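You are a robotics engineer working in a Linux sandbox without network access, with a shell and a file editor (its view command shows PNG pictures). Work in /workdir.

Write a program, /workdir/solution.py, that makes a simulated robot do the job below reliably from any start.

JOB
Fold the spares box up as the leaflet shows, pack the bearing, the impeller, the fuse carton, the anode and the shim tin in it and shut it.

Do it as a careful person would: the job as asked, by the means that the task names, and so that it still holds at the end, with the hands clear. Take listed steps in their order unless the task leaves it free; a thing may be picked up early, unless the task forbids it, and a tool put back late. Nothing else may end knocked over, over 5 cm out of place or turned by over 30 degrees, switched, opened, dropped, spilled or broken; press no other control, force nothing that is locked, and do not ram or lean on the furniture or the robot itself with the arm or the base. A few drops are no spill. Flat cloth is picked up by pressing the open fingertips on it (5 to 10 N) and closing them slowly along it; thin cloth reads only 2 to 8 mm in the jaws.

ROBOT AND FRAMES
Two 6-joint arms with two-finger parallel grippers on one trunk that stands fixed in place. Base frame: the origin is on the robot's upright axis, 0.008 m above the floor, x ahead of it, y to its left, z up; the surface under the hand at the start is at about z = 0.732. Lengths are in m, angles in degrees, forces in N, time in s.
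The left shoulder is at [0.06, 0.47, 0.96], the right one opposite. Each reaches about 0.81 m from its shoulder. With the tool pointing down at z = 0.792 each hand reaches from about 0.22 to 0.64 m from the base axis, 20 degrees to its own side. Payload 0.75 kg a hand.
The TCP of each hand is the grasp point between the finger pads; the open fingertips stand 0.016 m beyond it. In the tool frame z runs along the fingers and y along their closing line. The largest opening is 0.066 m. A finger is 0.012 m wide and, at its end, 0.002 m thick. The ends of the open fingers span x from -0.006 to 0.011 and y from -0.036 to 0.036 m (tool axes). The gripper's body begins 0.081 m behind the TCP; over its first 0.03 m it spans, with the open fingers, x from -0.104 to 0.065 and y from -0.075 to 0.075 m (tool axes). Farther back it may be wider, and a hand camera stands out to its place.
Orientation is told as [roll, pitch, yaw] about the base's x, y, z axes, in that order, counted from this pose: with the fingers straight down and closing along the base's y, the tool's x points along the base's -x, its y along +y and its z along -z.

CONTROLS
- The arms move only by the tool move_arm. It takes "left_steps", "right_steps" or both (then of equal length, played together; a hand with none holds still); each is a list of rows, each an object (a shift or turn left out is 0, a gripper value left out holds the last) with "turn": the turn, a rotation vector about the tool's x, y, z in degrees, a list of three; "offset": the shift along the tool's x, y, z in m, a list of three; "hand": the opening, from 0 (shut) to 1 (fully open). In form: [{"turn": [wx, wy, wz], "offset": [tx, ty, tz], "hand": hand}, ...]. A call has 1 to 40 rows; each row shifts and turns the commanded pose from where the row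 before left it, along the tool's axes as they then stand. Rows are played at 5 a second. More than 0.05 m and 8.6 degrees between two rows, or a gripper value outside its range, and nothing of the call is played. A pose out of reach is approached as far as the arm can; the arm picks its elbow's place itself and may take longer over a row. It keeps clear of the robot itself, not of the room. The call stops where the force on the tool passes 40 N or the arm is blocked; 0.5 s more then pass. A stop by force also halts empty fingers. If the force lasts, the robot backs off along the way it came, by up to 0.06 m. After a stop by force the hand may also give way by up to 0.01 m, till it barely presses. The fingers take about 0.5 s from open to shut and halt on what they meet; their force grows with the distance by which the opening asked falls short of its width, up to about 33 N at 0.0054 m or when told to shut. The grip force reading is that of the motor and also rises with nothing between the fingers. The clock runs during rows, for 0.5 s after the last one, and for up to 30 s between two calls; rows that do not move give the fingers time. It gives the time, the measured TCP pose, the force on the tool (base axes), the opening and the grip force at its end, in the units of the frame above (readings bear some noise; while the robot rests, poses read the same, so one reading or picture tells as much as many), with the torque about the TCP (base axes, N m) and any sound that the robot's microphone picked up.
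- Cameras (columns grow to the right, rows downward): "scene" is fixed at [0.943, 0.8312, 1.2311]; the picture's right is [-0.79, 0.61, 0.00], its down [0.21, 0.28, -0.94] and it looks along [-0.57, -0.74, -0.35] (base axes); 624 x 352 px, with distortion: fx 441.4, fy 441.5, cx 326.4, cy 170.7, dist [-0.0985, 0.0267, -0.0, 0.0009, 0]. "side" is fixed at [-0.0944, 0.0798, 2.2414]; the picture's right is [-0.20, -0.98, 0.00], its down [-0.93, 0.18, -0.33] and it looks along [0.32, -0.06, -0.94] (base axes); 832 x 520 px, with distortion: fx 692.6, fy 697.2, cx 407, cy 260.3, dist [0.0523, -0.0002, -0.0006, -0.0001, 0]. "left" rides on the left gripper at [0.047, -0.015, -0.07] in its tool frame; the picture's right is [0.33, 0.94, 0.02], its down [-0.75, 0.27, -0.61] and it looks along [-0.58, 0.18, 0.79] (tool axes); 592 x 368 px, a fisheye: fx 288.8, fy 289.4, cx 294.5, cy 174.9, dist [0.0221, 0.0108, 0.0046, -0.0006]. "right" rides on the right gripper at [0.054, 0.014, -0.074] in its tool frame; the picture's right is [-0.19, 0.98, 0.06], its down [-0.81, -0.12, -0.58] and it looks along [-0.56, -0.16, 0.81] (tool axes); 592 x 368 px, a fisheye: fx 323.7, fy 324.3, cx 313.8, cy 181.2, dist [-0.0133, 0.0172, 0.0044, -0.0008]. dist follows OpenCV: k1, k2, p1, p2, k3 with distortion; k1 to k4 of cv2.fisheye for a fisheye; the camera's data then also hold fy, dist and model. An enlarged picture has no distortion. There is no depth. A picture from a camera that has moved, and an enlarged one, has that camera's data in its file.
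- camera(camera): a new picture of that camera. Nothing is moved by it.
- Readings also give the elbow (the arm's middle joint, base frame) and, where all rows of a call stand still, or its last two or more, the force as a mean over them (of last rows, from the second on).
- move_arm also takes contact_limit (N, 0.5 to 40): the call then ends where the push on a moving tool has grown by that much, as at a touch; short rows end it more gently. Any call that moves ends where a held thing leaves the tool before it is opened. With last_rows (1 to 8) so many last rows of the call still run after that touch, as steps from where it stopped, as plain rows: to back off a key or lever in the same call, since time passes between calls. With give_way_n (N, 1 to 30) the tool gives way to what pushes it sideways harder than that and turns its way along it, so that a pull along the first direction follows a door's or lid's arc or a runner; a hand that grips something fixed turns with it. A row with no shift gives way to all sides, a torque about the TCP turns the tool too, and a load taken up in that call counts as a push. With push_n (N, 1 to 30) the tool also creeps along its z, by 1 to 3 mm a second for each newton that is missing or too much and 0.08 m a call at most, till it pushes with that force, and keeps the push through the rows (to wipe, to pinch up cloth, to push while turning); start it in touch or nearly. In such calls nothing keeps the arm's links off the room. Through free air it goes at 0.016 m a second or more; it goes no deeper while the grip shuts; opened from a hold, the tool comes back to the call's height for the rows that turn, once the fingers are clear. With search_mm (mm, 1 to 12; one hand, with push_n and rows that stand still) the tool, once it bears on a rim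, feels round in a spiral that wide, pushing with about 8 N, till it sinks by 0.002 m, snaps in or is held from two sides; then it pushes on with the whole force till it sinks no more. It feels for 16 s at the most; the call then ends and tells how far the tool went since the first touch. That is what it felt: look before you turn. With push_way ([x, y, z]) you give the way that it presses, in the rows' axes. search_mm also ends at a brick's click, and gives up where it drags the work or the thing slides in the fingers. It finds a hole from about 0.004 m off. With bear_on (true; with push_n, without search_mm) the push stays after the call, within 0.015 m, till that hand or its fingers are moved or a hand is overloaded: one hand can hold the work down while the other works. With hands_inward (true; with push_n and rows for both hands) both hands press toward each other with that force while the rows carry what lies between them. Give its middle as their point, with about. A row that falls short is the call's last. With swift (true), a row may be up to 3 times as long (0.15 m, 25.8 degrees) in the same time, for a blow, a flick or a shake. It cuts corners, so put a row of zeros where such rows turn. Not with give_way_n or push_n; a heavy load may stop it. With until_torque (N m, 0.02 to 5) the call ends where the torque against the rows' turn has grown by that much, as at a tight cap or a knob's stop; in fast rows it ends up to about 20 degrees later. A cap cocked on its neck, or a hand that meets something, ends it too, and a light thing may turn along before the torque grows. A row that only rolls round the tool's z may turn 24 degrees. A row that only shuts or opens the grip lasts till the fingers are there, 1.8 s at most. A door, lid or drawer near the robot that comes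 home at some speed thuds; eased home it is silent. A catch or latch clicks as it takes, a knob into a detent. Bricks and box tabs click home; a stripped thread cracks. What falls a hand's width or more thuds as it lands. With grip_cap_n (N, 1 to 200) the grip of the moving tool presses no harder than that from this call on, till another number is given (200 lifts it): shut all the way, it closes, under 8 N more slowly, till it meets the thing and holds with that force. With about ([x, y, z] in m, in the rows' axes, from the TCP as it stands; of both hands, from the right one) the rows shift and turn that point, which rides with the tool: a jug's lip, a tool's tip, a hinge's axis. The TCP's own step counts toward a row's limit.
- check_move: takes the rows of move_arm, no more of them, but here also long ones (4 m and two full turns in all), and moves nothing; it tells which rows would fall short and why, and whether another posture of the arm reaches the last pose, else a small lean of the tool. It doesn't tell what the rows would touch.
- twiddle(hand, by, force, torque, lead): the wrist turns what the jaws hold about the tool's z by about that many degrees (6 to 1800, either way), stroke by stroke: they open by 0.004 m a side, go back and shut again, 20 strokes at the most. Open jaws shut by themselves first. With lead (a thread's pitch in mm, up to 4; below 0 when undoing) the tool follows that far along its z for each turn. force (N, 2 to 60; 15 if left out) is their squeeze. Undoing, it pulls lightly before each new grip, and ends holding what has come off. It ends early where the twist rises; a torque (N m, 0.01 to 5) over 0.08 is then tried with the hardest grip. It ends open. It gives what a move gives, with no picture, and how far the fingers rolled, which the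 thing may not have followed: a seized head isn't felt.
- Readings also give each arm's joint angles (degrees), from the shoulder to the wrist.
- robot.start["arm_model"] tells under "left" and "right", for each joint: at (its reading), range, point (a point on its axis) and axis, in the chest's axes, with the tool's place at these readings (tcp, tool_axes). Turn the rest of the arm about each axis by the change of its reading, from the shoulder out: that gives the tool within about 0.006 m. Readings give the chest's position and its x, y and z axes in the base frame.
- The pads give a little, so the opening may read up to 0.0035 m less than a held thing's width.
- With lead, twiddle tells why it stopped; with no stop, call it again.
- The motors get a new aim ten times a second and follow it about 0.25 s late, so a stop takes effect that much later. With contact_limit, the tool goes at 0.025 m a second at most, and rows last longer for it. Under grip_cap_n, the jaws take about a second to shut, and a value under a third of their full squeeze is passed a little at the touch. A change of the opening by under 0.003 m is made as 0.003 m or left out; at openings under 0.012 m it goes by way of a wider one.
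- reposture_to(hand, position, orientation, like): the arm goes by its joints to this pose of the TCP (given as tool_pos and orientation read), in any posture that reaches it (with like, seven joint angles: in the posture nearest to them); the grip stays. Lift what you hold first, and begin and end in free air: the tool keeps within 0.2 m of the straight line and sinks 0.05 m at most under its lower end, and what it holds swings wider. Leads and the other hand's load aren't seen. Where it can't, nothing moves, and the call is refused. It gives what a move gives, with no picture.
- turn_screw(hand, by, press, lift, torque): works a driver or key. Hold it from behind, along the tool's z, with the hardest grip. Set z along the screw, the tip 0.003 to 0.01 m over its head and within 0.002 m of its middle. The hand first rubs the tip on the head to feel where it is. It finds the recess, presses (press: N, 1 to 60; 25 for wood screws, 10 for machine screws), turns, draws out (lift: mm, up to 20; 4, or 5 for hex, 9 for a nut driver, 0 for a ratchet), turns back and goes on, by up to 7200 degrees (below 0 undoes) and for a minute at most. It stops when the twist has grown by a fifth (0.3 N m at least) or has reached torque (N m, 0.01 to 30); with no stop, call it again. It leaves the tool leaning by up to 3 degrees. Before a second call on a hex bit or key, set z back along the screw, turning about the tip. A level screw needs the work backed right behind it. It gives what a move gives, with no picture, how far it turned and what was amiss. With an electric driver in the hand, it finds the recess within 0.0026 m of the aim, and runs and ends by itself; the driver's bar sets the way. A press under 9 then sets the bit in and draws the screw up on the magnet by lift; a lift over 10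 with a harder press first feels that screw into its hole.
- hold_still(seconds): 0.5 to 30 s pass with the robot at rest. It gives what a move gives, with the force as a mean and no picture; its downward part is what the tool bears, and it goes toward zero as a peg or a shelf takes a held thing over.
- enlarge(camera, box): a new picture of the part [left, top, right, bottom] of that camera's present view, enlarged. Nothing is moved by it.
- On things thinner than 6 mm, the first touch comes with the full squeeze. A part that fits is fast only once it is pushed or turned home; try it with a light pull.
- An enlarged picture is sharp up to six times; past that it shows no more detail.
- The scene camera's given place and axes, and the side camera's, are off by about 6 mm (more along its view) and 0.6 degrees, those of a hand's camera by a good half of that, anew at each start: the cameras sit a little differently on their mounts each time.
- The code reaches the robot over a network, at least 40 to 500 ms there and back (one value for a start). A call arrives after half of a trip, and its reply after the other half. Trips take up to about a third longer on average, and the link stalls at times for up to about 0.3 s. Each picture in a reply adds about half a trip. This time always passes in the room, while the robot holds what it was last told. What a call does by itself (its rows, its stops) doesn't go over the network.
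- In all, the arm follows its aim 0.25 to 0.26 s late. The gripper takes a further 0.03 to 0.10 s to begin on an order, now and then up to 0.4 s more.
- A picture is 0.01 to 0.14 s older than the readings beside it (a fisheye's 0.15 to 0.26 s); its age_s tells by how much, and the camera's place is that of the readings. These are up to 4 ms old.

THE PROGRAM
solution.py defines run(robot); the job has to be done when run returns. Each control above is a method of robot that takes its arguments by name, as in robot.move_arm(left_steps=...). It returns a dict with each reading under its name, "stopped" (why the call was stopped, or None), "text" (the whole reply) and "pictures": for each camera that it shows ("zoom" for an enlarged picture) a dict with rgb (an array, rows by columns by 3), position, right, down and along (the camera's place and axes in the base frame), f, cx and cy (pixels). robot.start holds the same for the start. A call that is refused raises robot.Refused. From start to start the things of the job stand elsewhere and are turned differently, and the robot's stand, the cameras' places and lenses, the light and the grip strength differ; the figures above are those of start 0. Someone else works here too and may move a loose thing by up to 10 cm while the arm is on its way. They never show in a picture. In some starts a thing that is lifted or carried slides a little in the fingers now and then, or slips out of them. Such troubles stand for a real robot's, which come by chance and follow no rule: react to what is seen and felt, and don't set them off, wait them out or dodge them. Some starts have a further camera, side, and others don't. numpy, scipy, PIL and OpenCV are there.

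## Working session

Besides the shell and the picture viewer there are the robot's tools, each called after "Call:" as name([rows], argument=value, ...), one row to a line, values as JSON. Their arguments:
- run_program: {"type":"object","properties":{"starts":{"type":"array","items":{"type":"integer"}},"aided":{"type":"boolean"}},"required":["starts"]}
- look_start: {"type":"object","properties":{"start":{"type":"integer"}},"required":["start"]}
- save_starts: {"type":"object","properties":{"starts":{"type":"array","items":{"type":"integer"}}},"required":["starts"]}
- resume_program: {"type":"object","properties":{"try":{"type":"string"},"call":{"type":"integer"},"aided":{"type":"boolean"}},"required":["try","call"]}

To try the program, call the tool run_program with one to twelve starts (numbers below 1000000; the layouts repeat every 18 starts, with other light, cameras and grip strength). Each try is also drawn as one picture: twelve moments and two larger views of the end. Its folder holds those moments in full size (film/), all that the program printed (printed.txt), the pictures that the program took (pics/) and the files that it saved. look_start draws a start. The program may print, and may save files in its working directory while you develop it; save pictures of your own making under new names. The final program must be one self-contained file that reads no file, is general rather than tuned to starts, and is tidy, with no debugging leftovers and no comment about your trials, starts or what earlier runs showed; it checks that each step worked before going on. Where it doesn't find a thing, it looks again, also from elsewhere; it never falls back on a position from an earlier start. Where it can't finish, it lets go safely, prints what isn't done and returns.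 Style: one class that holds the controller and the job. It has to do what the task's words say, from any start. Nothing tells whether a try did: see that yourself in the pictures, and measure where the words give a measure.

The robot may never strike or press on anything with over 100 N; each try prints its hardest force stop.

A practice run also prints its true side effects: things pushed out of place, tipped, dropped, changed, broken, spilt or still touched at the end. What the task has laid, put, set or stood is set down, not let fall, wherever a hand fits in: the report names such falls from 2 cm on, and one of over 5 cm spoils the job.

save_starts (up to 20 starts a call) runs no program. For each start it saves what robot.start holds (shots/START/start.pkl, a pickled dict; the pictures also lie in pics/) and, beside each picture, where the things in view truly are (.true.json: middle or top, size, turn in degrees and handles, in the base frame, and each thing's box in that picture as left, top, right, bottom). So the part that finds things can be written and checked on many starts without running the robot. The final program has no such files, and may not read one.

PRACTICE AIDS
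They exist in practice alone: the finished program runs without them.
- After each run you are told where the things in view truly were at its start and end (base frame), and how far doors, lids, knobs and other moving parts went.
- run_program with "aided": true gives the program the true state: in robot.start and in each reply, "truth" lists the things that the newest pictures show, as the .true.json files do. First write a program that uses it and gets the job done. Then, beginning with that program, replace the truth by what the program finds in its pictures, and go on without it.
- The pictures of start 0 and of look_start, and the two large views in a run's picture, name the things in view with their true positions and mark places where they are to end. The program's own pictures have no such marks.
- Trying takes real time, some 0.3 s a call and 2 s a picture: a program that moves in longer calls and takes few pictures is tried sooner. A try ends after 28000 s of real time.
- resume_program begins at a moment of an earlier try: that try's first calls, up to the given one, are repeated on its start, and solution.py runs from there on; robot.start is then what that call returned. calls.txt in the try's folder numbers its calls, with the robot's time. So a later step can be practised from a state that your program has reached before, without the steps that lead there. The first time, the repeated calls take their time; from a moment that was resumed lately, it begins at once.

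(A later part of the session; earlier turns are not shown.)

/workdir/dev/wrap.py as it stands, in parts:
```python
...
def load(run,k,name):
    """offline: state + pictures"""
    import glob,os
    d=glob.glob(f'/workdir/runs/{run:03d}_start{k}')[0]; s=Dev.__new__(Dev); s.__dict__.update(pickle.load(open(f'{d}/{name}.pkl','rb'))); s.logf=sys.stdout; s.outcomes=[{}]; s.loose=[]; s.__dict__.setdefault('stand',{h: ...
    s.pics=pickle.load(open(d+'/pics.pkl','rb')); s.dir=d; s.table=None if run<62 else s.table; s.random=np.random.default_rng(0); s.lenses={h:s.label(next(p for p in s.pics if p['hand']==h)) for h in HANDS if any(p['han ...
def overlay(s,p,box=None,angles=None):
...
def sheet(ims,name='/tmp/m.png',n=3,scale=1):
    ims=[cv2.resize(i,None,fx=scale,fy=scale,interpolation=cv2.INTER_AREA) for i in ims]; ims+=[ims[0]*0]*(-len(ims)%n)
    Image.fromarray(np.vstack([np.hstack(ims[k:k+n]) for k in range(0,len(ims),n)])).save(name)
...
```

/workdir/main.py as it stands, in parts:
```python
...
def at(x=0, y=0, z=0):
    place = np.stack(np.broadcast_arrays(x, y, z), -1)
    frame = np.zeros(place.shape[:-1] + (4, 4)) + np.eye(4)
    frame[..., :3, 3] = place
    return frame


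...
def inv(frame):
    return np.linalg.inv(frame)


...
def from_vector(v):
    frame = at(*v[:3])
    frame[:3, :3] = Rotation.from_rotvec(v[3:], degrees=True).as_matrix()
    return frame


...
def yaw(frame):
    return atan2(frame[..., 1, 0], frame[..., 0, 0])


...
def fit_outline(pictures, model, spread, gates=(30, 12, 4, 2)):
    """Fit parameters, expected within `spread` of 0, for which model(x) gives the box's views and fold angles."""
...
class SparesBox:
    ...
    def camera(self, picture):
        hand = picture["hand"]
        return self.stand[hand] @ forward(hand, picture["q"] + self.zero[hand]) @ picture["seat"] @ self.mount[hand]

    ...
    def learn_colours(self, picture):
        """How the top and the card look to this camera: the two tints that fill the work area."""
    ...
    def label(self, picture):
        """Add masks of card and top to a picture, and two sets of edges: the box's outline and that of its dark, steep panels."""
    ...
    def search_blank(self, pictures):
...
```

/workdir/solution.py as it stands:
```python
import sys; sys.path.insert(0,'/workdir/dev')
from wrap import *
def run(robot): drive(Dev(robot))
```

```bash
cd /workdir && for k in 26 12 21 10 11 13 22 33; do echo == $k; dev/lg 70 $k 0 999 | awk '/MARK s6/,/MARK s7/' | grep -v -E "MARK|LOOK|view|park" | cut -c1-110; done; cat src/d_look.py
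```

```text
== 26
337 r travel/anchor [-33 -75 141] w0 N0 P0 @1,-1,-1,-1
339 r seat_tabs/hold [0 -78 54] w66 N0 P-0
340 r hold/press [-1 -78 48] w65 N0 P26
341 r hold/press [-1 -78 48] w65 N0 P28
== 12
302 l travel/anchor [94 21 89] w0 N0 P0 @-0,-8,-2,-1
305 r seat_tabs/hold [0 -78 55] w66 N0 P2
306 r hold/press [-1 -78 50] w65 N0 P27 wt85 iw94
307 r seat_tabs/rise [2 -78 90] w66 N0 P-1 wt86 iw93
== 21
316 r seat_tabs/hold [-1 -78 51] w66 N0 P1
317 r hold/press [-2 -78 49] w65 N0 P29 wt86 iw93
318 r seat_tabs/rise [1 -82 91] w66 N0 P8 wt88 iw92 @-0,-1,-0,-0
== 10
315 r hold/travel [1 -79 124] w66 N0 P-2 @5,-1,-0,0
316 r seat_tabs/hold [0 -79 55] w66 N0 P-1
317 r hold/press [-1 -79 48] w65 N0 P21 wt84 iw95
318 r hold/press [-1 -79 48] w65 N0 P28 wt90 iw89
== 11
388 l travel/anchor [92 22 92] w0 N0 P0 @-4,1,-1,-1
391 r seat_tabs/hold [-1 -76 53] w66 N0 P-1
392 r hold/press [-1 -75 50] w65 N0 P24 wt89 iw90
393 r hold/press [-1 -75 50] w65 N0 P29
== 13
381 r hold/travel [1 -78 125] w66 N0 P1 @-1,-5,-2,-1
382 r seat_tabs/hold [-1 -80 55] w66 N0 P4
383 r hold/press [-3 -80 49] w65 N0 P27 wt85 iw94
384 r seat_tabs/rise [2 -77 93] w66 N0 P4 @1,-5,-2,-1
== 22
333 r hold/travel [1 -76 125] w66 N0 P1 @-3,2,-1,0
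334 r seat_tabs/hold [0 -77 54] w66 N0 P1
335 r hold/press [-1 -77 50] w66 N0 P26 wt87 iw92
336 r seat_tabs/rise [0 -76 90] w66 N0 P0 wt89 iw90
== 33
295 r hold/travel [0 -79 123] w66 N0 P-3 @-3,-1,-3,0
296 r seat_tabs/hold [2 -79 53] w66 N0 P-2
297 r hold/press [1 -80 49] w66 N0 P24 wt85 iw94
298 r hold/press [1 -80 49] w66 N0 P28 wt88 iw91
    def view(self, hand, points, direction, distance):
        """A picture of points of the box frame, from as near that direction as the arm easily gets."""
        count, direction = 2000, unit(np.array(direction, float))
        back = unit(direction + self.random.normal(0, np.linspace(.1, .45, count), (3, count)).T)
        target = np.mean(points, 0)
        stretch = .9 + self.random.exponential(.25, count)
        cameras = (at(*(target + distance * stretch[:, None] * back).T)
                   @ rz(atan2(back[:, 1], back[:, 0])) @ ry(180 + np.degrees(np.arccos(back[:, 2])))
                   @ rz(self.random.uniform(-180, 180, count)) @ rx(self.random.uniform(-16, -4, count)))
        poses = cameras @ inv(self.lenses[hand]["seat"])
        q = self.postures(hand, self.box @ poses)
        margin = np.minimum(self.room(hand, q, alone=False, off_box=True), poses[:, 2, 3] - 25)
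        others, sizes = balls(OTHER[hand], self.aim[OTHER[hand]], JAWS)
        sightline = apply(self.box, np.linspace(target, cameras[:, :3, 3], 9, axis=1))
        hidden = np.minimum((norm(sightline[:, :, None] - others) - sizes).min(2), beyond(sightline, *PLATE)).min(1) < 15
        shown = sample(self.lenses[hand], self.lenses[hand]["clear"], apply(inv(cameras), points)).mean(1)
        costs = (np.maximum(25 - margin, 0) ** 2 / 2 + 60 * norm(back - direction) + 80 * np.maximum(stretch - 1.15, 0)
                 + 40 * hidden - 90 * shown + .08 * norm(q - self.aim[hand]))
        self.travel(hand, poses[costs.argmin()])
        return self.label(self.snap(hand))

    def fit_box(self, pictures, names, gates):
        """Fit the box's place and these fold angles to pictures; gives the share of the outline that then matches."""
        box, angles, cameras = self.box, self.angles, [self.camera(picture) for picture in pictures]

        def model(x):
            place, changes, errors = np.split(x, [5, 5 + len(names)])
            self.box = box @ at(*place[:2]) @ rz(place[2])
            self.angles = {**angles, **{name: angles[name] + change for name, change in zip(names, changes)}}
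            for picture, camera, error in zip(pictures, cameras, errors.reshape(-1, 3)):
                picture["view"] = inv(at(*error) @ camera) @ self.box @ at(z=place[3]) @ rx(place[4])
            return [picture["view"] for picture in pictures], self.angles

        spread = np.r_[8, 8, 3, .4, .1, [2 if name == "wall top" else 4 for name in names], [.2] * 3 * len(pictures)]
        model(fit_outline(pictures, model, spread, gates)[0])
        misses = np.concatenate([p["f"] * outside(p["edges"][0][:, 0], prisms(p["view"], self.angles)) for p in pictures])
        return np.sum(np.abs(misses) < 4) / (len(misses) + 20)

    def scan_angle(self, pictures, name):
        """The angle of a panel at which it explains the most edge points and covers the least of the bare top."""
        carried = [name]
        for other, (parent, _, _) in PANELS.items():
            carried += [other] * (parent in carried)
        moving = np.isin(STRETCH_PANEL, [list(PANELS).index(each) for each in carried])
        candidates = np.r_[self.angles[name], np.arange(-30 * name.endswith(" ear"), 135, 3)]
        scores = np.r_[25., np.zeros(len(candidates) - 1)]
        for picture in pictures:
            edges, bare = np.vstack(picture["edges"]), shrink(picture["top"], 9)
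            fixed = np.vstack([stretches(picture["view"], self.angles, ~moving), apply(picture["view"], TAB_SLOTS)])
            edges = edges[~along(edges, fixed, picture["f"])]
            for index, angle in enumerate(candidates):
                ends = stretches(picture["view"], {**self.angles, name: angle}, moving)
                scores[index] += along(edges, ends, picture["f"]).sum() - sample(picture, bare, ends[:, 0]).sum() / 2
        return candidates[scores.argmax()]

    def estimate(self, pictures, expected):
        """The box's state that best explains pictures, sought from the expected one, the last one and, at need, others."""
        box, before, fits = self.box, self.angles, []
        for trial in range(40):
            x, y, angle = (trial > 1) * self.random.normal(0, [45, 45, 10])
            self.box, self.angles = box @ at(x, y) @ rz(angle), before if trial % 2 else {**before, **expected}
            self.fit_box(pictures, expected, (40, 14, 5))
            for name in expected:
                self.angles[name] = self.scan_angle(pictures, name)
            fits.append((self.fit_box(pictures, expected, (10, 4, 2)) - .03 * min(trial, 2), self.box, self.angles))
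            if fits[-1][0] > .88 - .01 * trial:
                break
        _, self.box, self.angles = max(fits, key=lambda fit: fit[0])
        return self.fit_box(pictures, expected, (2,))

    def look(self, hand, expected=None):
        """Find the box anew, with the angles of the panels that may have changed; gives the pictures."""
        if expected is None:
            expected = {name: self.angles[name] for name in self.loose}
        box, before, pictures = self.box, self.angles, []
        points = stretches(np.eye(4), {**before, **expected})[:, 0]
        points = np.vstack([points[::40], *[points[STRETCH_PANEL == list(PANELS).index(name)][::2]
                                            for name in list(expected)[:1]]])
        self.outcomes = [{}, expected]
        for distance, directions in ((240, ((.45, 0), (-.6, .25), (-.1, .9))), (330, ((0, .1), (-.4, .6)))):
            pictures += [self.view(hand, points, (x, ENDS[hand] * y, 1), distance) for x, y in directions]
            if self.estimate(pictures, expected) > .6:
                self.outcomes = [{}]
                return pictures
            self.box, self.angles = box, before
        raise RuntimeError("the box's outline does not match")

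    def on_top(self, points, margin=0):
        """Whether points lie over the open part of the top, in front of the leaflet or beside it."""
        x, y, _ = np.moveaxis(apply(inv(self.leaflet), points), -1, 0)
        depth = np.where(np.abs(y) < LEAFLET_SIZE[0] / 2 + 12 + margin, -12, 260)
        (front, right), (_, left) = self.table
        return np.min([x - front, depth - x, y - right, left - y], 0) > margin

    def detect(self, picture, name):
        """The best match for a spare in a picture: its likeness and its place."""
        logs = np.log(cv2.GaussianBlur(picture["rgb"].astype("f4"), (0, 0), .6) + 15)
        tints = np.dstack([logs[..., 1], logs[..., 0] - logs[..., 1], logs[..., 2] - logs[..., 1]])
        camera = self.camera(picture)
        place, foot = at(*(camera[:2, 3] + 150 * camera[:2, 2]), self.box[2, 3] - 1.5), np.zeros(3)
        for cell, half, angles in ((2.5, 320, range(0, 180, 15)), (1.2, 50, range(-28, 29, 4)), (.7, 44, (-2, 0, 2))):
            offsets = np.arange(-half, half + .1, cell)
            points = apply(place, np.stack(np.broadcast_arrays(offsets, offsets[:, None], SPARE_HEIGHT), -1))
            pixels = project(picture, apply(inv(camera), points)).astype("f4")
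            image = cv2.remap(tints, pixels, None, cv2.INTER_LINEAR, borderMode=cv2.BORDER_REPLICATE)
            possible = self.from_above(picture, shrink(picture["clear"], 15), points) * self.on_top(points)
            scores = np.array([likeness(image, name, angle, cell, foot) for angle in angles]) * possible
            index, row, column = np.unravel_index(scores.argmax(), scores.shape)
            place = place @ at(offsets[column], offsets[row]) @ rz(angles[index])
            eye = (inv(place) @ camera)[:3, 3]
            foot = eye * SPARE_HEIGHT / eye[2]
            if scores.max() < .25:
                break
        return scores.max(), place

    def spot(self, pictures, name, expected=None):
        """Note where a spare is, if one of the pictures shows it; where it is expected, a weaker likeness will do."""
        matches = [self.detect(picture, name) for picture in pictures]
        scores = [score + .17 * (expected is not None and norm((place - expected)[:2, 3]) < 20) for score, place in matches]
        if max(scores) > .62:
            self.spares[name] = matches[np.argmax(scores)][1]
        return max(scores) > .62

    def seek(self, names, near, pictures=()):
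        """Look the top over, beginning near a place, till these spares are found."""
        unseen = apply(self.leaflet, list(product(range(-330, 200, 45), range(-540, 560, 45), [SPARE_HEIGHT])))
        unseen, names = unseen[self.on_top(unseen, 15)], list(names)
        while True:
            names = [name for name in names if not (pictures and self.spot(pictures, name))]
            for picture in pictures:
                eye = self.camera(picture)[:3, 3]
                rings = unseen[:, None] + apply(rz(np.arange(0, 360, 45)), [(35, 0, 0)])[:, 0]
                whole = self.from_above(picture, picture["clear"], rings).min(1) > .5
                unseen = unseen[~whole | (norm((unseen - eye)[:, :2]) > .7 * (eye - unseen)[:, 2])]
            if not names or not len(unseen):
                return not names
            first = unseen[norm(unseen - near[:3, 3]).argmin()]
            hand = LEFT if first[1] > 0 else RIGHT
            homeward = (SHOULDER[hand] - first) * (1, 1, 0)
            direction = unit(homeward) * np.clip(norm(homeward) / 350 - 1.2, 0, .9) + (0, 0, 1)
            self.park(OTHER[hand])
            patch = apply(inv(self.box), unseen[norm(unseen - first) < 125])
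            pictures = [self.view(hand, patch, direction @ self.box[:3, :3], 270)]
            unseen = unseen[norm(unseen - first) > 50]
```

```bash
cd /workdir && dev/lg 70 12 0 999 | awk '/MARK s17/,/MARK s18/' | cut -c1-120; echo; dev/lg 70 12 0 999 | awk 'NR==1,/MARK s0/' | grep -v -E "^[0-9]+ [lr] " | head -30; echo; dev/lg 70 33 0 999 | awk '/MARK s18/,0' | cut -c1-130; echo;  dev/lg 70 26 0 999 | awk '/MARK s15/,/MARK s16/' | cut -c1-120
```

```text
MARK s17 571 t=1490 real=1482
572 l park/travel [-54 486 270] w66 N0 P14 @3,-9,-3,-1
DET shim tin 0.78 [-1. -2.] pic574
575 r pack/transfer [112 -262 28] w66 N0 P2
576 r pack/transfer [117 -265 2] w66 N0 P0
577 r pack/transfer [117 -265 2] w66 N0 P-1
578 r transfer/grip [118 -265 2] w43 N12 P-1
579 r pack/transfer [118 -265 34] w43 N12 P-3
581 r pack/transfer [50 -30 8] w42 N9 P4
582 r transfer/grip [50 -30 7] w52 N0 P4
583 r pack/transfer [49 -31 70] w52 N0 P1
589 LOOK q0.97 1s [1 -2 0]
DET shim tin 0.64 [5. 1.] pic585
DET shim tin 0.62 [8. 8.] pic587
DET shim tin 0.65 [0. 9.] pic589
MARK s18 589 t=1535 real=1522

FAIL 0 the blank is not to be seen
FAIL 0 the blank is not to be seen
DET bearing 0.64 [-2. 0.] pic46
DET bearing 0.76 [-1. -1.] pic48
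DET impeller 0.85 [0. 2.] pic50
DET impeller 0.85 [1. 3.] pic52
DET fuse carton 0.82 [1. 3.] pic54
DET fuse carton 0.81 [2. 2.] pic56
DET anode 0.91 [-1. 1.] pic42
DET anode 0.89 [-1. 2.] pic44
DET anode 0.82 [0. -0.] pic48
DET shim tin 0.77 [1. -1.] pic50
DET shim tin 0.73 [1. -2.] pic52
DET shim tin 0.74 [1. -2.] pic56
SEEK True 0 ['bearing', 'impeller', 'fuse carton', 'anode', 'shim tin']
MARK s0 101 t=229 real=234

MARK s18 547 t=1504 real=1445
549 r shut/tip_lid [0 -87 40] w66 N0 P1
551 l shut/tip_lid [5 69 72] w66 N0 P0 l34 bw91 fbe94 @-3,0,-3,-1
552 l shut/tip_lid [5 58 60] w66 N1 P2 l58
553 r shut/tip_lid [1 -133 61] w66 N0 P-0
559 LOOK q0.94 1s [0 3 0] bw94/91 l56/59 fl48/49
560 r tuck_flap/travel [2 -30 150] w47 N0 P-3 @-4,-4,-3,-1
561 r shut/tuck_flap [0 -63 69] w54 N1 P7 fl95 l74
562 r shut/tuck_flap [2 -65 81] w59 N0 P35 fl89 bw86 l79 fbe92 nbe91
563 l shut/tuck_flap [0 162 125] w66 N0 P-2 wt86 iw93 @-2,-4,-3,-1
564 r tuck_flap/rise [-1 -76 111] w59 N0 P-1 fl66 l68 @-4,-8,-3,-1
565 r view/travel [62 -1 187] w66 N0 P-2 l44 bw49 fbe90 nbe88
570 LOOK q0.91 1s [0 0 0] bw62/49 l27/44 fl48/66
FAIL 19 the flap has not gone in
572 l view/travel [51 119 242] w66 N0 P-0 @-2,-2,-3,0
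578 LOOK q0.90 1s [-2 0 0] bw51/49 l42/44 fl62/66
579 r tip_lid/travel [1 -134 61] w66 N0 P1 @-0,-2,-3,0
580 r shut/tip_lid [1 -85 42] w66 N0 P5 @-0,-0,-3,0
582 l shut/tip_lid [6 71 78] w65 N0 P8 l57 bw74 nbe96 @5,-1,-3,-1
583 l shut/tip_lid [6 54 73] w65 N0 P11 bw86
584 r shut/tip_lid [0 -134 61] w66 N0 P1
590 LOOK q0.90 2s [-1 3 0] bw91/86 l54/58 fl68/66
591 r tuck_flap/travel [1 -32 150] w47 N0 P-5 @-1,-4,-3,-0
592 r shut/tuck_flap [0 -65 65] w54 N0 P1 fl92 l82
593 r shut/tuck_flap [1 -78 55] w59 N0 P-0 fl88 l91 @-2,-2,-3,-0
594 l shut/tuck_flap [-6 165 125] w66 N0 P-2 fW93
596 r view/travel [59 4 183] w66 N0 P-2 nbe90
601 LOOK q0.94 1s [-1 1 0] bw89/87 l91/91 fl68/88
603 r shut [0 -56 49] w66 N0 P-2 l93
610 LOOK q0.93 1s [1 1 0] bw90/88 l120/93 fl68/87
MARK s19 610 t=1715 real=1849
MARK end 612 t=1725 real=1854

MARK s15 536 t=1590 real=1558
DET fuse carton 0.87 [2. 0.] pic538
539 l pack/transfer [236 91 30] w66 N0 P-0
540 l pack/transfer [237 87 4] w66 N0 P-2
541 l pack/transfer [237 87 5] w66 N0 P-2
542 l transfer/grip [238 85 6] w37 N7 P-2
543 l pack/transfer [231 89 34] w3 N0 P3 (lost)
544 l let_go/grip [233 87 44] w27 N0 P6
546 r let_go/grip [-10 -402 273] w66 N0 P15
DET fuse carton 0.89 [1. 0.] pic549
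SEEK True 1 ['anode', 'shim tin', 'fuse carton']
FAIL 16 (lost)
557 LOOK q0.95 1s [1 0 0]
DET fuse carton 0.89 [1. 0.] pic560
561 l pack/transfer [230 91 30] w66 N0 P4
562 l pack/transfer [232 88 5] w66 N0 P-1
563 l pack/transfer [233 88 3] w66 N0 P-2
564 l transfer/grip [234 86 4] w37 N12 P-3
565 l pack/transfer [233 89 34] w37 N7 P-4
567 l pack/transfer [-3 -2 8] w37 N7 P5
568 l transfer/grip [-4 -2 6] w46 N0 P1
569 l pack/transfer [0 -2 75] w46 N0 P-1
576 LOOK q0.93 1s [0 1 0]
DET fuse carton 0.77 [-0. -0.] pic571
DET fuse carton 0.79 [1. -2.] pic574
DET fuse carton 0.79 [-1. -2.] pic576
MARK s16 576 t=1688 real=1633
```

```bash
cd /workdir && cat src/c_see.py
```

```text
    # ------------------------------------------------------------ seeing

    def snap(self, hand):
        """A picture of the hand's camera, with what is needed to place it."""
        picture = dict(self.call("camera", camera=hand)["pictures"][hand])
        u, _, v = np.linalg.svd(np.column_stack([picture["right"], picture["down"], picture["along"]]))
        given = at(*1000 * np.array(picture["position"]))
        given[:3, :3] = u @ v
        pose = self.read_pose(hand)
        picture.update(hand=hand, q=joints(hand, pose), opening=self.opening(hand), seat=inv(pose) @ given)
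        return picture

    def camera(self, picture):
        hand = picture["hand"]
        return self.stand[hand] @ forward(hand, picture["q"] + self.zero[hand]) @ picture["seat"] @ self.mount[hand]

    def fingers(self, picture):
        """Mask of the hand's own fingers."""
        mask = np.zeros(picture["rgb"].shape[:2], "u1")
        for g in SIDES:
            corners = (FINGER_HULL + [0, picture["opening"] / 2, 0]) * [1, g, 1]
            corners = np.linspace(corners[:, None], corners[None], 5).reshape(-1, 3)
            pixels = project(picture, apply(inv(picture["seat"] @ self.mount[picture["hand"]]), corners))
            cv2.fillConvexPoly(mask, cv2.convexHull(pixels.round().astype("i4")), 1)
        return grow(mask, 7)

    @staticmethod
    def tints(picture):
        """Smoothed picture, its redness (against green) and its warmth (red against blue)."""
        smooth = cv2.GaussianBlur(picture["rgb"].astype("f4"), (0, 0), .8) + 4
        return smooth, np.log(smooth[..., 0] / smooth[..., 1]), np.log(smooth[..., 0] / smooth[..., 2])

    def learn_colours(self, picture):
        """How the top and the card look to this camera: the two tints that fill the work area."""
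        smooth, redness, warmth = self.tints(picture)
        rows, columns = np.nonzero(~self.fingers(picture) & (smooth.max(2) > 50))
        x, y, _ = on_plane(self.camera(picture), rays(picture, np.c_[columns, rows]), self.box[2, 3]).T
        near = (x > 200) & (x < 480) & (np.abs(y) < 400)
        rows, columns = rows[near], columns[near]
        red = redness[rows, columns]
        top, card = np.percentile(red, [10, 90])
        for _ in range(5):
            is_card = red > (top + card) / 2
            top, card = np.median(red[~is_card]), np.median(red[is_card])
        self.colours[picture["hand"]] = top, card, np.median(warmth[rows, columns][is_card])

    def label(self, picture):
        """Add masks of card and top to a picture, and two sets of edges: the box's outline and that of its dark, steep panels."""
        smooth, redness, warmth = self.tints(picture)
        top_red, card_red, card_warmth = self.colours[picture["hand"]]
        share, clear = (redness - top_red) / (card_red - top_red), ~self.fingers(picture)
        card = grow(shrink(clear & (share > .6) & (warmth > .6 * card_warmth) & (smooth[..., 0] > 42), 3), 3)
        _, parts, sizes, _ = cv2.connectedComponentsWithStats(card.astype("u1"))
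        card &= sizes[parts, cv2.CC_STAT_AREA] > min(3500, card.sum() / 4)
        top = clear & (share < .3) & (smooth[..., 1] > 30) & (smooth[..., 0] < 240)
        outline = trace(picture, card & ~shrink(card, 3) & grow(shrink(top, 9), 17) & shrink(clear, 9),
                        smooth[..., 0] - .7 * np.exp(top_red) * smooth[..., 1])
        if self.table is not None:
            places = apply(inv(self.leaflet), on_plane(self.camera(picture), outline[:, 0], self.box[2, 3]))
            outline = outline[(places[:, :2] > self.table[0] + (12, 30)).all(1)]
        light = cv2.medianBlur(cv2.morphologyEx(picture["rgb"][..., 1], cv2.MORPH_OPEN, np.ones((5, 5))), 5)
        steps = cv2.Canny((80 * np.log(light / 16 + 1)).astype("u1"), 25, 50, L2gradient=True) > 0
        shades = trace(picture, steps & shrink(grow(card, 5), 13), -light.astype("f4"))
        picture.update(card=card, top=top, clear=clear, edges=(outline, shades))
        return picture

    def from_above(self, picture, image, points):
        return sample(picture, image, apply(inv(self.camera(picture)), points))

    def search(self, evidence, template, angles, cell):
        """Where a template, drawn for each angle, best matches a map of the top."""
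        xs, ys = np.arange(-250, 1200, cell), np.arange(-800, 800, cell)
        seen = evidence(np.stack(np.broadcast_arrays(xs, ys[:, None], self.box[2, 3]), -1)).astype("f4")
        half = 390 // cell
        offsets = cell * np.arange(-half, half + 1)
        drawn = template(np.stack(np.broadcast_arrays(offsets, offsets[:, None], 0), -1)).astype("f4")
        matches = []
        for angle in angles:
            turned = cv2.warpAffine(drawn, cv2.getRotationMatrix2D((half, half), -angle, 1), drawn.shape)
            score = cv2.matchTemplate(seen, turned, cv2.TM_CCORR) / np.abs(drawn).sum()
            row, column = np.unravel_index(score.argmax(), score.shape)
            matches.append((score.max(), at(xs[column + half], ys[row + half], self.box[2, 3]) @ rz(angle)))
        return max(matches, key=lambda match: match[0])

    def search_blank(self, pictures):
        def evidence(points):
            return np.clip(sum(self.from_above(p, p["card"] * 1. - p["top"], points) for p in pictures), -1, 1)

        def template(points):
            distance = box_distance(points, {})
            return 2. * (distance < 0) - (distance < 40)

        return self.search(evidence, template, range(-60, 61, 3), 5)[1]

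    def locate_camera(self, picture, blank):
        """Fit the camera's pose over the flat blank; tells whether the outline matched."""
        guess, spread = inv(blank) @ self.camera(picture), np.array([20, 20, 20, 4, 4, 4])
        x, slopes, misses = fit_outline([picture], lambda v: ([inv(guess @ from_vector(v))], {}), spread)
        doubt = 2 * inv(slopes.T @ slopes + np.diag(.1 / spread ** 2)) + np.diag([.4, .4, .4, .15, .15, .15]) ** 2
        picture.update(over_blank=guess @ from_vector(x), weight=np.linalg.cholesky(inv(doubt)).T)
        return len(misses) > 80 and np.mean(np.abs(misses) < 1) > .8

    def fingertips(self, pictures):
        """Rays to the corners of the open fingertips, which stay dark in all pictures of one camera."""
        first = pictures[0]
        light = np.percentile([picture["rgb"].max(2) for picture in pictures], 70, axis=0)
        corners = []
        for g, corner in zip(SIDES, TIP_CORNERS):
            tip, inner = project(first, apply(inv(first["seat"]), [corner, (12, 38 * g, 5)]))
            left, top = tip.round().astype(int) - 35
            patch = light[top:top + 70, left:left + 70]
            dark = np.argwhere(patch < np.mean(np.percentile(patch, [2, 70])))[:, ::-1] + [left, top]
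            corners.append(dark[np.argsort(dark @ (inner - tip))[:14]].mean(0))
        return rays(first, corners)

    def calibrate(self, pictures, tips=()):
        """Joint offsets, the places of the arms and their cameras, and that of the blank, from located pictures of it."""
        spread = np.array([1, .5, .5, 3, 2, 2, 4, 4, 4, .45, .45, .45, 3, 3, 2, .4, .4, .1])
        height = self.box[2, 3]

        def misses(x):
            self.box = at(*x[:3]) @ rz(x[3])
            parts = [[(x[2] - height) / 10], x[4:]]
            for hand, v in zip(HANDS, x[4:].reshape(2, -1) * spread):
                self.zero[hand], self.mount[hand] = v[:6], from_vector(v[6:12])
                self.stand[hand] = at(*SHOULDER[hand]) @ from_vector(v[12:]) @ inv(at(*SHOULDER[hand]))
            parts += [p["weight"] @ to_vector(inv(self.box @ p["over_blank"]) @ self.camera(p)) for p in pictures]
            for hand, sights in zip(HANDS, tips):
                corners = apply(inv(self.lenses[hand]["seat"] @ self.mount[hand]), TIP_CORNERS)
                parts.append((corners - sights * norm(corners)[:, None]).ravel() / .8)
            return np.concatenate(parts)

        fit = least_squares(misses, np.r_[self.box[:3, 3], yaw(self.box), np.zeros(36)], loss="soft_l1", f_scale=2,
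                            x_scale=np.r_[5, 5, 5, np.ones(37)], max_nfev=30, ftol=1e-4)
        return np.median(np.abs(misses(fit.x)[37:]))

    def calibration_poses(self, hand, taken, count):
        """Views of the blank whose postures differ most from each other and from those taken."""
        random, n = self.random, 3000
        turned = tool(0, 0, 0, random.uniform(-35, 25, n), random.uniform(-15, 50, n) * (1 if hand == LEFT else -1),
                      random.uniform(-180, 180, n))
        poses = at(random.uniform(-150, 150, n), random.uniform(-220, 280, n), random.uniform(50, 130, n)) @ turned
        corners = np.vstack(prisms(np.eye(4), {}))
        corners = corners[(np.abs(corners[:, 0]) > 125) | (corners[:, 1] < -184) | (corners[:, 1] > 300)]
        corners = corners[apply(self.box, corners)[:, 0] > PLATE[1, 0] + 20]
        in_view = sample(taken[0], taken[0]["clear"], apply(inv(poses @ taken[0]["seat"]), corners))
        both_sides = np.minimum(in_view @ (corners[:, 0] > 0), in_view @ (corners[:, 0] < 0))
        q = self.postures(hand, self.box @ poses)
        good = (self.room(hand, q, alone=False) > 30) & ((self.box @ poses @ taken[0]["seat"])[:, 0, 3] > 220)
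        shown = in_view.sum(1) + 2 * np.minimum(both_sides, 8)
        good &= shown >= np.percentile(shown[good], 70)
        poses, q = poses[good], q[good] * [2.5, 2, 1.5, 1, 1, .6]
        known, picks = [p["q"] * [2.5, 2, 1.5, 1, 1, .6] for p in taken], []
        for _ in range(min(count, len(q))):
            picks.append(norm(q[:, None] - np.array(known)).min(1).argmax())
            known.append(q[picks[-1]])
        return poses[sorted(picks, key=lambda i: q[i, 5])]

    def find_leaflet(self, pictures):
        """The leaflet's foot: the front edge of the strip of the top that paper hides from every view."""
        def evidence(points):
            papers = []
            for p in pictures:
                blue = self.tints(p)[0][..., 2]
                papers.append(p["clear"] & ~p["top"] & ~p["card"] & (blue > 1.2 * np.median(blue[p["top"]])))
            hidden = sum(self.from_above(p, paper, points) for p, paper in zip(pictures, papers))
            bare = sum(self.from_above(p, shrink(p["top"], 3), points) for p in pictures)
            return (hidden - 3 * bare) / (hidden + 3 * bare + .5)

        def template(points):
            depth, along = points[..., 0], np.abs(points[..., 1]) - LEAFLET_SIZE[0] / 2
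            return np.where((depth > 0) & (along < 0), 1, -1) * (np.abs(depth) < 15) * (along < 40)

        score, foot = self.search(evidence, template, np.arange(-45, 60.), 3)
        return foot if score > .25 else None

    def find_table(self, pictures):
        """Least and greatest x and y, in the leaflet's frame, of the part of the top that has been seen."""
        grid = np.stack(np.broadcast_arrays(np.arange(-500, 200, 5), np.arange(-800, 800, 5)[:, None], 0), -1)
        votes = sum(self.from_above(p, p["top"] * 2. - p["clear"], apply(self.leaflet, grid)) for p in pictures)
        return np.percentile(grid[grow(shrink(votes > 0, 9), 9)][:, :2], [.5, 99.5], axis=0)

    def find_furniture(self, pictures):
        self.leaflet = self.find_leaflet(pictures)
        require(self.leaflet is not None, "the leaflet is not to be seen")
        self.table = self.find_table(pictures)

    def survey(self):
        """Find the blank and the leaflet, and calibrate both arms on the blank's outline."""
        self.box = at(z=732)
        for hand in HANDS:
            self.anchor(hand, joints(hand, HOME[hand]))
        pictures, located = [], []
        for hand, g in ((LEFT, 1), (RIGHT, -1)):
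            own = []
            for x, y, heading in ((420, 330, 0), (400, 110, -10), (260, 80, 0), (280, 330, -25)):
                self.travel(hand, inv(self.box) @ tool(x, g * y, 1000, 0, g * 8, g * heading))
                own.append(self.snap(hand))
            self.learn_colours(own[2])
            blank = self.search_blank([self.label(picture) for picture in own])
            located += [picture for picture in own if self.locate_camera(picture, blank)]
            pictures += own
            self.lenses[hand] = own[0]
        if len({picture["hand"] for picture in located}) < 2:
            raise RuntimeError("the blank is not to be seen")
        self.box = blank
        self.calibrate(located)
        self.find_furniture(pictures)
        for hand in HANDS:
            for pose in self.calibration_poses(hand, [p for p in pictures if p["hand"] == hand], 9):
                self.travel(hand, pose)
                pictures.append(self.label(self.snap(hand)))
                if self.locate_camera(pictures[-1], self.box):
                    located.append(pictures[-1])
            self.park(hand)
            self.calibrate(located)
        located = [picture for picture in pictures if self.locate_camera(picture, self.box)]
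        tips = [self.fingertips([picture for picture in pictures if picture["hand"] == hand]) for hand in HANDS]
        require(len(located) > 9 and self.calibrate(located, tips) < 1.5, "the blank's outline does not match")
        self.find_furniture(pictures)
        self.seek(SPARES, self.box, pictures[:8])
```

```bash
cd /workdir && for k in 26 12 21 10 11 13 22; do echo == $k; dev/lg 70 $k 0 999 | awk '/MARK s18/,0' | grep -E "shut|LOOK" | grep -v "r shut/tip_lid" | cut -c1-110; done; sed -n 1,140p src/a_head.py | grep -n -A32 "^PANELS"
```

```text
== 26
621 l shut/tip_lid [2 79 75] w66 N0 P27 l24 bw91
622 l shut/tip_lid [2 58 60] w66 N0 P4 l58
631 LOOK q0.86 10s [1 -10 0] bw80/91 l69/59 fl48/50
633 r shut/tuck_flap [1 -64 67] w49 N1 P3 fl96 l77 @1,8,-1,1
634 r shut/tuck_flap [1 -77 56] w59 N0 P2 fl92 l87
635 l shut/tuck_flap [0 176 127] w66 N0 P1 fl89 l90
642 LOOK q0.68 27s [3 9 0] bw98/87 l109/90 fl48/89
643 r shut/travel [2 -56 102] w66 N0 P-1 @-1,-10,-1,1
644 r shut [0 -58 47] w66 N0 P-3 fl86 l93
651 LOOK q0.93 1s [3 0 0] bw90/88 l115/94 fl48/86
== 12
593 l shut/tip_lid [3 71 72] w66 N0 P3 l34 bw91
594 l shut/tip_lid [4 59 59] w66 N1 P1 l60
602 LOOK q0.91 1s [2 2 0] bw94/91 l57/60 fl50/50
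604 r shut/tuck_flap [0 -64 66] w54 N0 P3 fl97 l76
605 r shut/tuck_flap [0 -78 55] w59 N0 P4 fl92 l88
606 l shut/tuck_flap [-2 161 126] w66 N0 P-2
613 LOOK q0.96 1s [2 1 0] bw91/87 l117/88 fl50/90
615 r shut [-1 -59 48] w66 N0 P2 fl86 l93
622 LOOK q0.94 1s [2 0 0] bw90/88 l114/94 fl50/86
== 21
591 l shut/tip_lid [2 81 77] w66 N0 P6 l22 bw91 fbe100
592 l shut/tip_lid [3 58 59] w66 N0 P1 l59
599 LOOK q0.93 1s [0 1 0] bw93/91 l58/60 fl49/50
602 r shut/tuck_flap [-1 -64 68] w49 N1 P7 fl97 l76 fbe97
603 r shut/tuck_flap [-1 -79 57] w59 N0 P8 fl93 l87
604 l shut/tuck_flap [1 166 127] w66 N0 P1
612 LOOK q0.68 31s [3 9 0] bw98/88 l122/90 fl49/90
613 r shut/travel [1 -59 100] w66 N0 P2 @-2,-8,-0,0
614 r shut [-1 -59 49] w66 N0 P3 fl88 l92
621 LOOK q0.94 1s [3 1 0] bw91/88 l127/93 fl49/87
== 10
588 l shut/tip_lid [3 72 71] w66 N0 P3 l33 bw91 fbe95
589 l shut/tip_lid [4 59 59] w66 N0 P2 l59
597 LOOK q0.90 1s [-2 3 0] bw95/91 l57/59 fl52/50
599 r shut/tuck_flap [1 -66 65] w54 N1 P2 fl96 l78
600 r shut/tuck_flap [2 -79 54] w59 N0 P4 fl92 l88
601 l shut/tuck_flap [2 162 127] w66 N0 P0
608 LOOK q0.96 1s [0 1 0] bw90/88 l117/90 fl52/89
609 r shut/travel [2 -58 100] w66 N0 P-2 @3,0,-1,-0
610 r shut [2 -59 48] w66 N0 P0 fl87 l93
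618 LOOK q0.93 1s [0 1 0] bw91/88 l114/93 fl52/87
== 11
656 l shut/tip_lid [4 69 71] w65 N0 P0 l36 bw91 fbe101
657 l shut/tip_lid [4 58 59] w66 N1 P1 l60 fbe103
664 LOOK q0.88 26s [0 -2 0] bw90/91 l62/60 fl50/50
666 r shut/tuck_flap [0 -70 65] w54 N0 P3 fl97 l78 fbe101
667 r shut/tuck_flap [0 -78 55] w59 N0 P2 fl92 l88
668 l shut/tuck_flap [0 169 127] w65 N0 P-1 fl91
675 LOOK q0.95 1s [1 1 0] bw90/88 l113/90 fl50/89
676 r shut/travel [1 -57 100] w66 N0 P-3 @-5,-0,-1,-0
677 r shut [-3 -57 49] w66 N0 P5 fl88 l92
684 LOOK q0.94 2s [0 1 0] bw91/88 l114/93 fl50/87
== 13
665 l shut/tip_lid [3 70 72] w66 N0 P3 l34 bw91 fbe94
666 l shut/tip_lid [2 57 59] w66 N0 P1 l59 fbe96
674 LOOK q0.96 7s [1 0 0] bw92/91 l59/59 fl47/50
676 r shut/tuck_flap [-2 -72 63] w59 N0 P2 fl97 l79 fbe95
677 r shut/tuck_flap [0 -80 55] w59 N0 P5 fl92 l88
678 l shut/tuck_flap [-3 168 124] w66 N0 P-2
685 LOOK q0.95 1s [1 2 0] bw90/88 l118/91 fl47/89
687 r shut [0 -60 49] w66 N0 P3 fl87 l92
694 LOOK q0.90 1s [1 2 0] bw92/88 l131/93 fl47/87
== 22
586 l shut/tip_lid [5 71 72] w66 N1 P2 l34 bw91 fbe95
587 l shut/tip_lid [4 58 60] w66 N0 P2 l59
594 LOOK q0.89 1s [3 2 0] bw95/91 l54/59 fl50/50
597 r shut/tuck_flap [0 -66 66] w54 N1 P4 fl95 bw89 l78
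598 r shut/tuck_flap [0 -79 54] w59 N0 P4 fl90 l90
599 l shut/tuck_flap [-4 165 127] w66 N0 P3
606 LOOK q0.95 1s [3 1 0] bw89/88 l127/91 fl50/88
608 r shut [-1 -58 49] w66 N0 P3 l93
615 LOOK q0.92 2s [1 1 0] bw91/88 l122/93 fl50/87
```

```bash
cd /workdir && grep -n "" src/a_head.py | sed -n 175,383p | cut -d: -f2-
```

```text
def balls(hand, q, opening, loaded=False):
    """Centres and radii of balls round the fingers (the first eight), the hand, the forearm and a held spare."""
    elbow, _, pose = links(hand, q)
    finger = FINGER_BALLS + [0, opening / 2, 0, 0]
    lens = [(-52, 15 if hand == RIGHT else -15, 102, 22)]
    groups = [(pose, np.vstack([finger, finger * [1, -1, 1, 1], HAND_BALLS, lens])), (elbow, FOREARM_BALLS)]
    if loaded:
        groups.append((at(*np.moveaxis(pose[..., :3, 3], -1, 0)), LOAD_BALLS))
    return (np.concatenate([apply(frame, group[:, :3]) for frame, group in groups], -2),
            np.concatenate([group[:, 3] for _, group in groups]))


# ---------------------------------------------------------------- the blank

def mirrored(half):
    return half + [(-x, y) for x, y in half[::-1]]


def blank_panels():
    """name: parent, its crease (x, y, direction in which the panel leaves it), convex pieces of its outline."""
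    tab = [(35.5, -180), (71, -180), (71, -184.8), (69, -187.4), (37.2, -187.4), (35.5, -184.8)]
    panels = {
        "base": (None, (0, 0, 0), [mirrored([(96.6, -81.8), (96.6, 81.7)])]),
        "front wall": ("base", (0, -81.8, -90), [mirrored([(98.1, -131.7), (98.1, -81.8)])]),
        "wall top": ("front wall", (0, -130.6, -90), [mirrored([(94.2, -137.4), (94.2, -130.6)])]),
        "inner wall": ("wall top", (0, -137.4, -90),
                       [mirrored([(90.8, -184.8), (93.6, -137.4)]), tab, [(-x, y) for x, y in tab]]),
        "back wall": ("base", (0, 81.7, 90), [mirrored([(96.7, 81.7), (96.7, 131.7)])]),
        "lid": ("back wall", (0, 130.9, 90), [mirrored([(93, 130.9), (93, 284.8)])]),
        "flap": ("lid", (0, 283.8, 90), [mirrored([(87, 283.8), (75.4, 324)])])}
    for g, name in SIDES.items():
        def flip(outline):
            return [[(g * x, y) for x, y in outline]]
        side, outward = name + " side", 90 - 90 * g
        panels[side] = ("base", (g * 96.6, 0, outward), flip([(96.6, -79), (145.2, -79), (145.2, 79), (96.6, 79)]))
        panels[name + " front ear"] = (side, (0, -78.2, -90), flip(
            [(100, -138.2), (133.3, -138.2), (143.3, -119), (143.3, -78.2), (100, -78.2)]))
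        panels[name + " back ear"] = (side, (0, 78.3, 90), flip(
            [(100, 78.3), (143.3, 78.3), (143.3, 115.3), (133.3, 134.8), (100, 134.8)]))
        panels[name + " wing"] = ("lid", (g * 92, 0, outward), flip(
            [(92, 137.5), (100.5, 139), (108.5, 144.4), (117, 154), (125, 166.5), (132.6, 182), (132.6, 261), (92, 277)]))
    return panels


PANELS = blank_panels()
CREASE = {name: at(x, y) @ rz(a) for name, (_, (x, y, a), _) in PANELS.items()}
FROM_CREASE = {name: inv(frame) for name, frame in CREASE.items()}
PIECES = [(name, np.array([(x, y, z) for z in (-1.5, 1.5) for x, y in outline]))
          for name, (_, _, outlines) in PANELS.items() for outline in outlines]
FRONT_FOLDED = {"front wall": 89.5, "wall top": 88, "inner wall": 91, "far side": 89, "near side": 89,
                "far front ear": 90, "near front ear": 90}
AJAR = {"back wall": 56, "lid": 30}  # where a lid that was brought over springs back to
SHUT = {"lid": 92, "back wall": 88}
LEAFLET_SIZE, LEAFLET_LEAN = (420, 300), 30  # its frame lies in the middle of its foot, with x into it
REAR_STAND, RIB_DEPTH = np.array([(185, -230, -20), (500, 320, 280)]), 75


def panel_frames(angles):
    """For each panel, the frame that takes its points from the flat blank to the folded box."""
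    frames = {}
    for name, (parent, _, _) in PANELS.items():
        frames[name] = frames.get(parent, np.eye(4))
        if angles.get(name):
            frames[name] = frames[name] @ CREASE[name] @ ry(-angles[name]) @ FROM_CREASE[name]
    return frames


def prisms(frame, angles):
    frames = panel_frames(angles)
    return [apply(frame @ frames[name], corners) for name, corners in PIECES]


def rim(corners):
    """Short stretches (n, 2, 3) along the edges of both faces of a prism."""
    lines = [np.linspace(a, b, 2 + int(norm(b - a) / 3)) for face in np.split(corners, 2)
             for a, b in zip(face, np.roll(face, 1, 0))]
    return np.vstack([np.stack([line[:-1], line[1:]], 1) for line in lines])


STRETCHES = np.vstack([rim(corners) for _, corners in PIECES])
STRETCH_PANEL = np.concatenate([[list(PANELS).index(name)] * len(rim(corners)) for name, corners in PIECES])
TAB_SLOTS = np.vstack([rim(np.array([(g * x, y, z) for z in (-1.5, 1.5) for x, y in
                                     ((35, -77), (72, -77), (72, -72.5), (35, -72.5))])) for g in SIDES])


def stretches(frame, angles, which=slice(None)):
    return apply((frame @ np.array(list(panel_frames(angles).values())))[STRETCH_PANEL[which]], STRETCHES[which])


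def box_distance(points, angles, pieces=PIECES):
    """Distance of points (box frame) from the nearest panel."""
    frames = panel_frames(angles)
    return np.min([beyond(apply(inv(frames[name]), points), corners.min(0), corners.max(0))
                   for name, corners in pieces], 0)


# ---------------------------------------------------------------- the hand cameras

def project(picture, points):
    x, y, z = np.moveaxis(points, -1, 0)
    k, r = picture["dist"], np.hypot(x, y) + 1e-9
    t = np.minimum(np.arctan2(r, z), 1.7)
    s = t * (1 + k[0] * t ** 2 + k[1] * t ** 4 + k[2] * t ** 6 + k[3] * t ** 8) / r
    return np.stack([picture["cx"] + picture["f"] * x * s, picture["cy"] + picture["fy"] * y * s], -1)


def sample(picture, image, points):
    """Values of an image at points of its camera's frame; 0 outside it."""
    columns, rows = np.moveaxis(project(picture, points), -1, 0)
    return map_coordinates(image.astype("f4"), [rows, columns], order=1)


def rays(picture, pixels):
    if not len(pixels):
        return np.zeros((0, 3))
    matrix = np.array([[picture["f"], 0, picture["cx"]], [0, picture["fy"], picture["cy"]], [0, 0, 1]])
    flat = cv2.fisheye.undistortPoints(np.array(pixels, float)[:, None], matrix, np.array(picture["dist"], float))
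    return unit(np.c_[flat[:, 0], np.ones(len(flat))])


def outside(sights, solids):
    """Angle (radians) by which each ray passes outside the outline of convex prisms; negative inside."""
    nearest = np.full(len(sights), np.inf)
    for size in {len(corners) for corners in solids}:
        corners = unit(np.array([c for c in solids if len(c) == size]))
        ring = np.arange(size // 2)
        ahead = np.roll(ring, 1)
        planes = unit(np.cross(corners[:, np.r_[ring, ring + size // 2, ring]],
                               corners[:, np.r_[ahead, ahead + size // 2, ring + size // 2]]))
        planes = np.concatenate([planes, -planes], 1)
        reach = (planes @ np.swapaxes(corners, 1, 2)).max(2)
        bounding = np.argsort(reach, 1)[:, :size // 2 + 2, None]
        gaps = np.take_along_axis(planes, bounding, 1) @ sights.T - np.take_along_axis(reach[..., None], bounding, 1)
        nearest = np.minimum(nearest, gaps.max(1).min(0))
    return nearest


def trace(picture, mask, signal):
    """Rays (n, 2, 3) to where a signal falls most steeply near the pixels of a mask, and the ways in which it falls."""
    rows, columns = np.argwhere(mask)[::3].T
    across = unit(np.stack([cv2.Sobel(signal, -1, i, 1 - i, ksize=5)[rows, columns] for i in (1, 0)], -1))
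    samples = np.c_[columns, rows][:, None] + np.arange(-3, 3.01, .25)[:, None] * across[:, None]
    profile = map_coordinates(signal, [samples[..., 1], samples[..., 0]], mode="nearest")
    steepest = samples[np.arange(len(samples)), np.gradient(profile, axis=1).argmax(1)]
    sights = rays(picture, steepest)
    return np.stack([sights, unit(rays(picture, steepest - across) - sights)], 1)


def match_edges(picture, view, angles, gate):
    """Pair both sets of a picture's edge points with stretches of the box's outlines that are near and face the same way."""
    ends, pixel, solids = stretches(view, angles), 1 / picture["f"], prisms(view, angles)
    level = {name: abs(frame[2, 2]) for name, frame in panel_frames(angles).items()}
    weights, pairs = np.repeat([1, (gate + 4) * pixel / .6], 3), []
    for edges, most in zip(picture["edges"], (2, .6)):
        index = np.tile(np.flatnonzero(np.array(list(level.values()))[STRETCH_PANEL] < most), 2)
        sights, outward = unit(ends[index].mean(1)), unit(np.cross(ends[index, 0], ends[index, 1]))
        outward[len(index) // 2:] *= -1
        own = [solid for solid, (name, _) in zip(solids, PIECES) if level[name] < most]
        bare = outside(sights + 2 * pixel * outward, own) > 1.8 * pixel
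        distance, nearest = cKDTree(np.c_[sights, outward][bare] * weights).query(edges.reshape(-1, 6) * weights)
        close = distance < (gate + 4) * pixel
        pairs.append((edges[close, 0], index[bare][nearest[close]]))
    return [np.concatenate(part) for part in zip(*pairs)]


def along(edges, ends, f):
    """Which edge points lie within three pixels of one of these stretches and run its way."""
    distance, nearest = cKDTree(unit(ends.mean(1))).query(edges[:, 0])
    across = unit(np.cross(ends[nearest, 0], ends[nearest, 1]))
    return (distance * f < 3) & (np.abs((across * edges[:, 1]).sum(1)) > .85)


def fit_outline(pictures, model, spread, gates=(30, 12, 4, 2)):
    """Fit parameters, expected within `spread` of 0, for which model(x) gives the box's views and fold angles."""
    x = np.zeros(len(spread))
    for gate in gates:
        views, angles = model(x)
        pairs = [match_edges(picture, view, angles, gate) for picture, view in zip(pictures, views)]

        def misses(v):
            views, angles = model(v)
            parts = []
            for picture, view, (sights, which) in zip(pictures, views, pairs):
                ends = stretches(view, angles, which)
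                miss = picture["f"] * (sights * unit(np.cross(ends[:, 0], ends[:, 1]))).sum(1) / (gate / 3)
                parts.append(np.sign(miss) * np.sqrt(np.log1p(miss ** 2)))
            return np.concatenate([v / spread * max(gate / 6, 1), *parts])

        fit = least_squares(misses, x, x_scale=spread, max_nfev=10, ftol=1e-3)
        x = fit.x
    return x, fit.jac[len(x):], fit.fun[len(x):]


def on_plane(camera, sights, height):
    """Where rays meet a level plane."""
    way = sights @ camera[:3, :3].T
    return camera[:3, 3] + way * ((camera[2, 3] - height) / np.maximum(-way[:, 2], .02))[:, None]


def grow(mask, size):
    return cv2.dilate(mask.astype("u1"), cv2.getStructuringElement(cv2.MORPH_ELLIPSE, (size, size))) > 0


def shrink(mask, size):
    return ~grow(~mask, size)
```

```bash
cd /workdir && cat > /tmp/sv.py <<'E'
import sys; sys.path.insert(0,'/workdir/dev')
from wrap import *
s=load(70,12,'s0'); true=s.box.copy(); print(true[:3,3],yaw(true))
for h in HANDS: s.zero[h]=np.zeros(6); s.mount[h]=np.eye(4); s.stand[h]=np.eye(4)
s.table=None; s.leaflet=None; ims=[]
for k in range(0,24,4):
    s.box=at(z=732); own=s.pics[k:k+4]; s.learn_colours(own[2]); b=s.search_blank([s.label(p) for p in own])
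    out=[]
    for p in own:
        guess, spread = inv(b) @ s.camera(p), np.array([20, 20, 20, 4, 4, 4])
        x, slopes, m = fit_outline([p], lambda v: ([inv(guess @ from_vector(v))], {}), spread)
        out.append((len(m),round(np.mean(np.abs(m)<1),2)))
        if k<8:
            im=overlay(s,p,s.camera(p)@inv(guess@from_vector(x)),{}); ims.append(im)
    print(own[0]['hand'],np.round(s.colours[own[0]['hand']],2).tolist(),b[:2,3],round(yaw(b)),out)
sheet(ims,n=4,scale=.6)
E
python3 /tmp/sv.py
```

```text
[371.5 -59.5 740.1] 36.03253572402467
left [-0.07000000029802322, 0.20000000298023224, 0.5699999928474426] [ 415. -135.] 39 [(37, np.float64(0.97)), (56, np.float64(0.7)), (73, np.float64(0.86)), (41, np.float64(0.98))]
right [-0.029999999329447746, 0.25, 0.6399999856948853] [380. -85.] 36 [(88, np.float64(1.0)), (149, np.float64(1.0)), (107, np.float64(0.99)), (154, np.float64(1.0))]
left [-0.07000000029802322, 0.20000000298023224, 0.5600000023841858] [ 415. -135.] 39 [(37, np.float64(0.97)), (50, np.float64(0.64)), (58, np.float64(0.79)), (44, np.float64(0.93))]
right [-0.029999999329447746, 0.25, 0.6399999856948853] [380. -85.] 36 [(85, np.float64(1.0)), (149, np.float64(0.99)), (106, np.float64(0.99)), (163, np.float64(0.99))]
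left [-0.07000000029802322, 0.20000000298023224, 0.5699999928474426] [ 410. -135.] 36 [(36, np.float64(0.97)), (105, np.float64(0.99)), (73, np.float64(0.86)), (44, np.float64(1.0))]
right [-0.029999999329447746, 0.25, 0.6399999856948853] [380. -85.] 36 [(92, np.float64(0.99)), (150, np.float64(1.0)), (112, np.float64(0.99)), (156, np.float64(0.99))]
```

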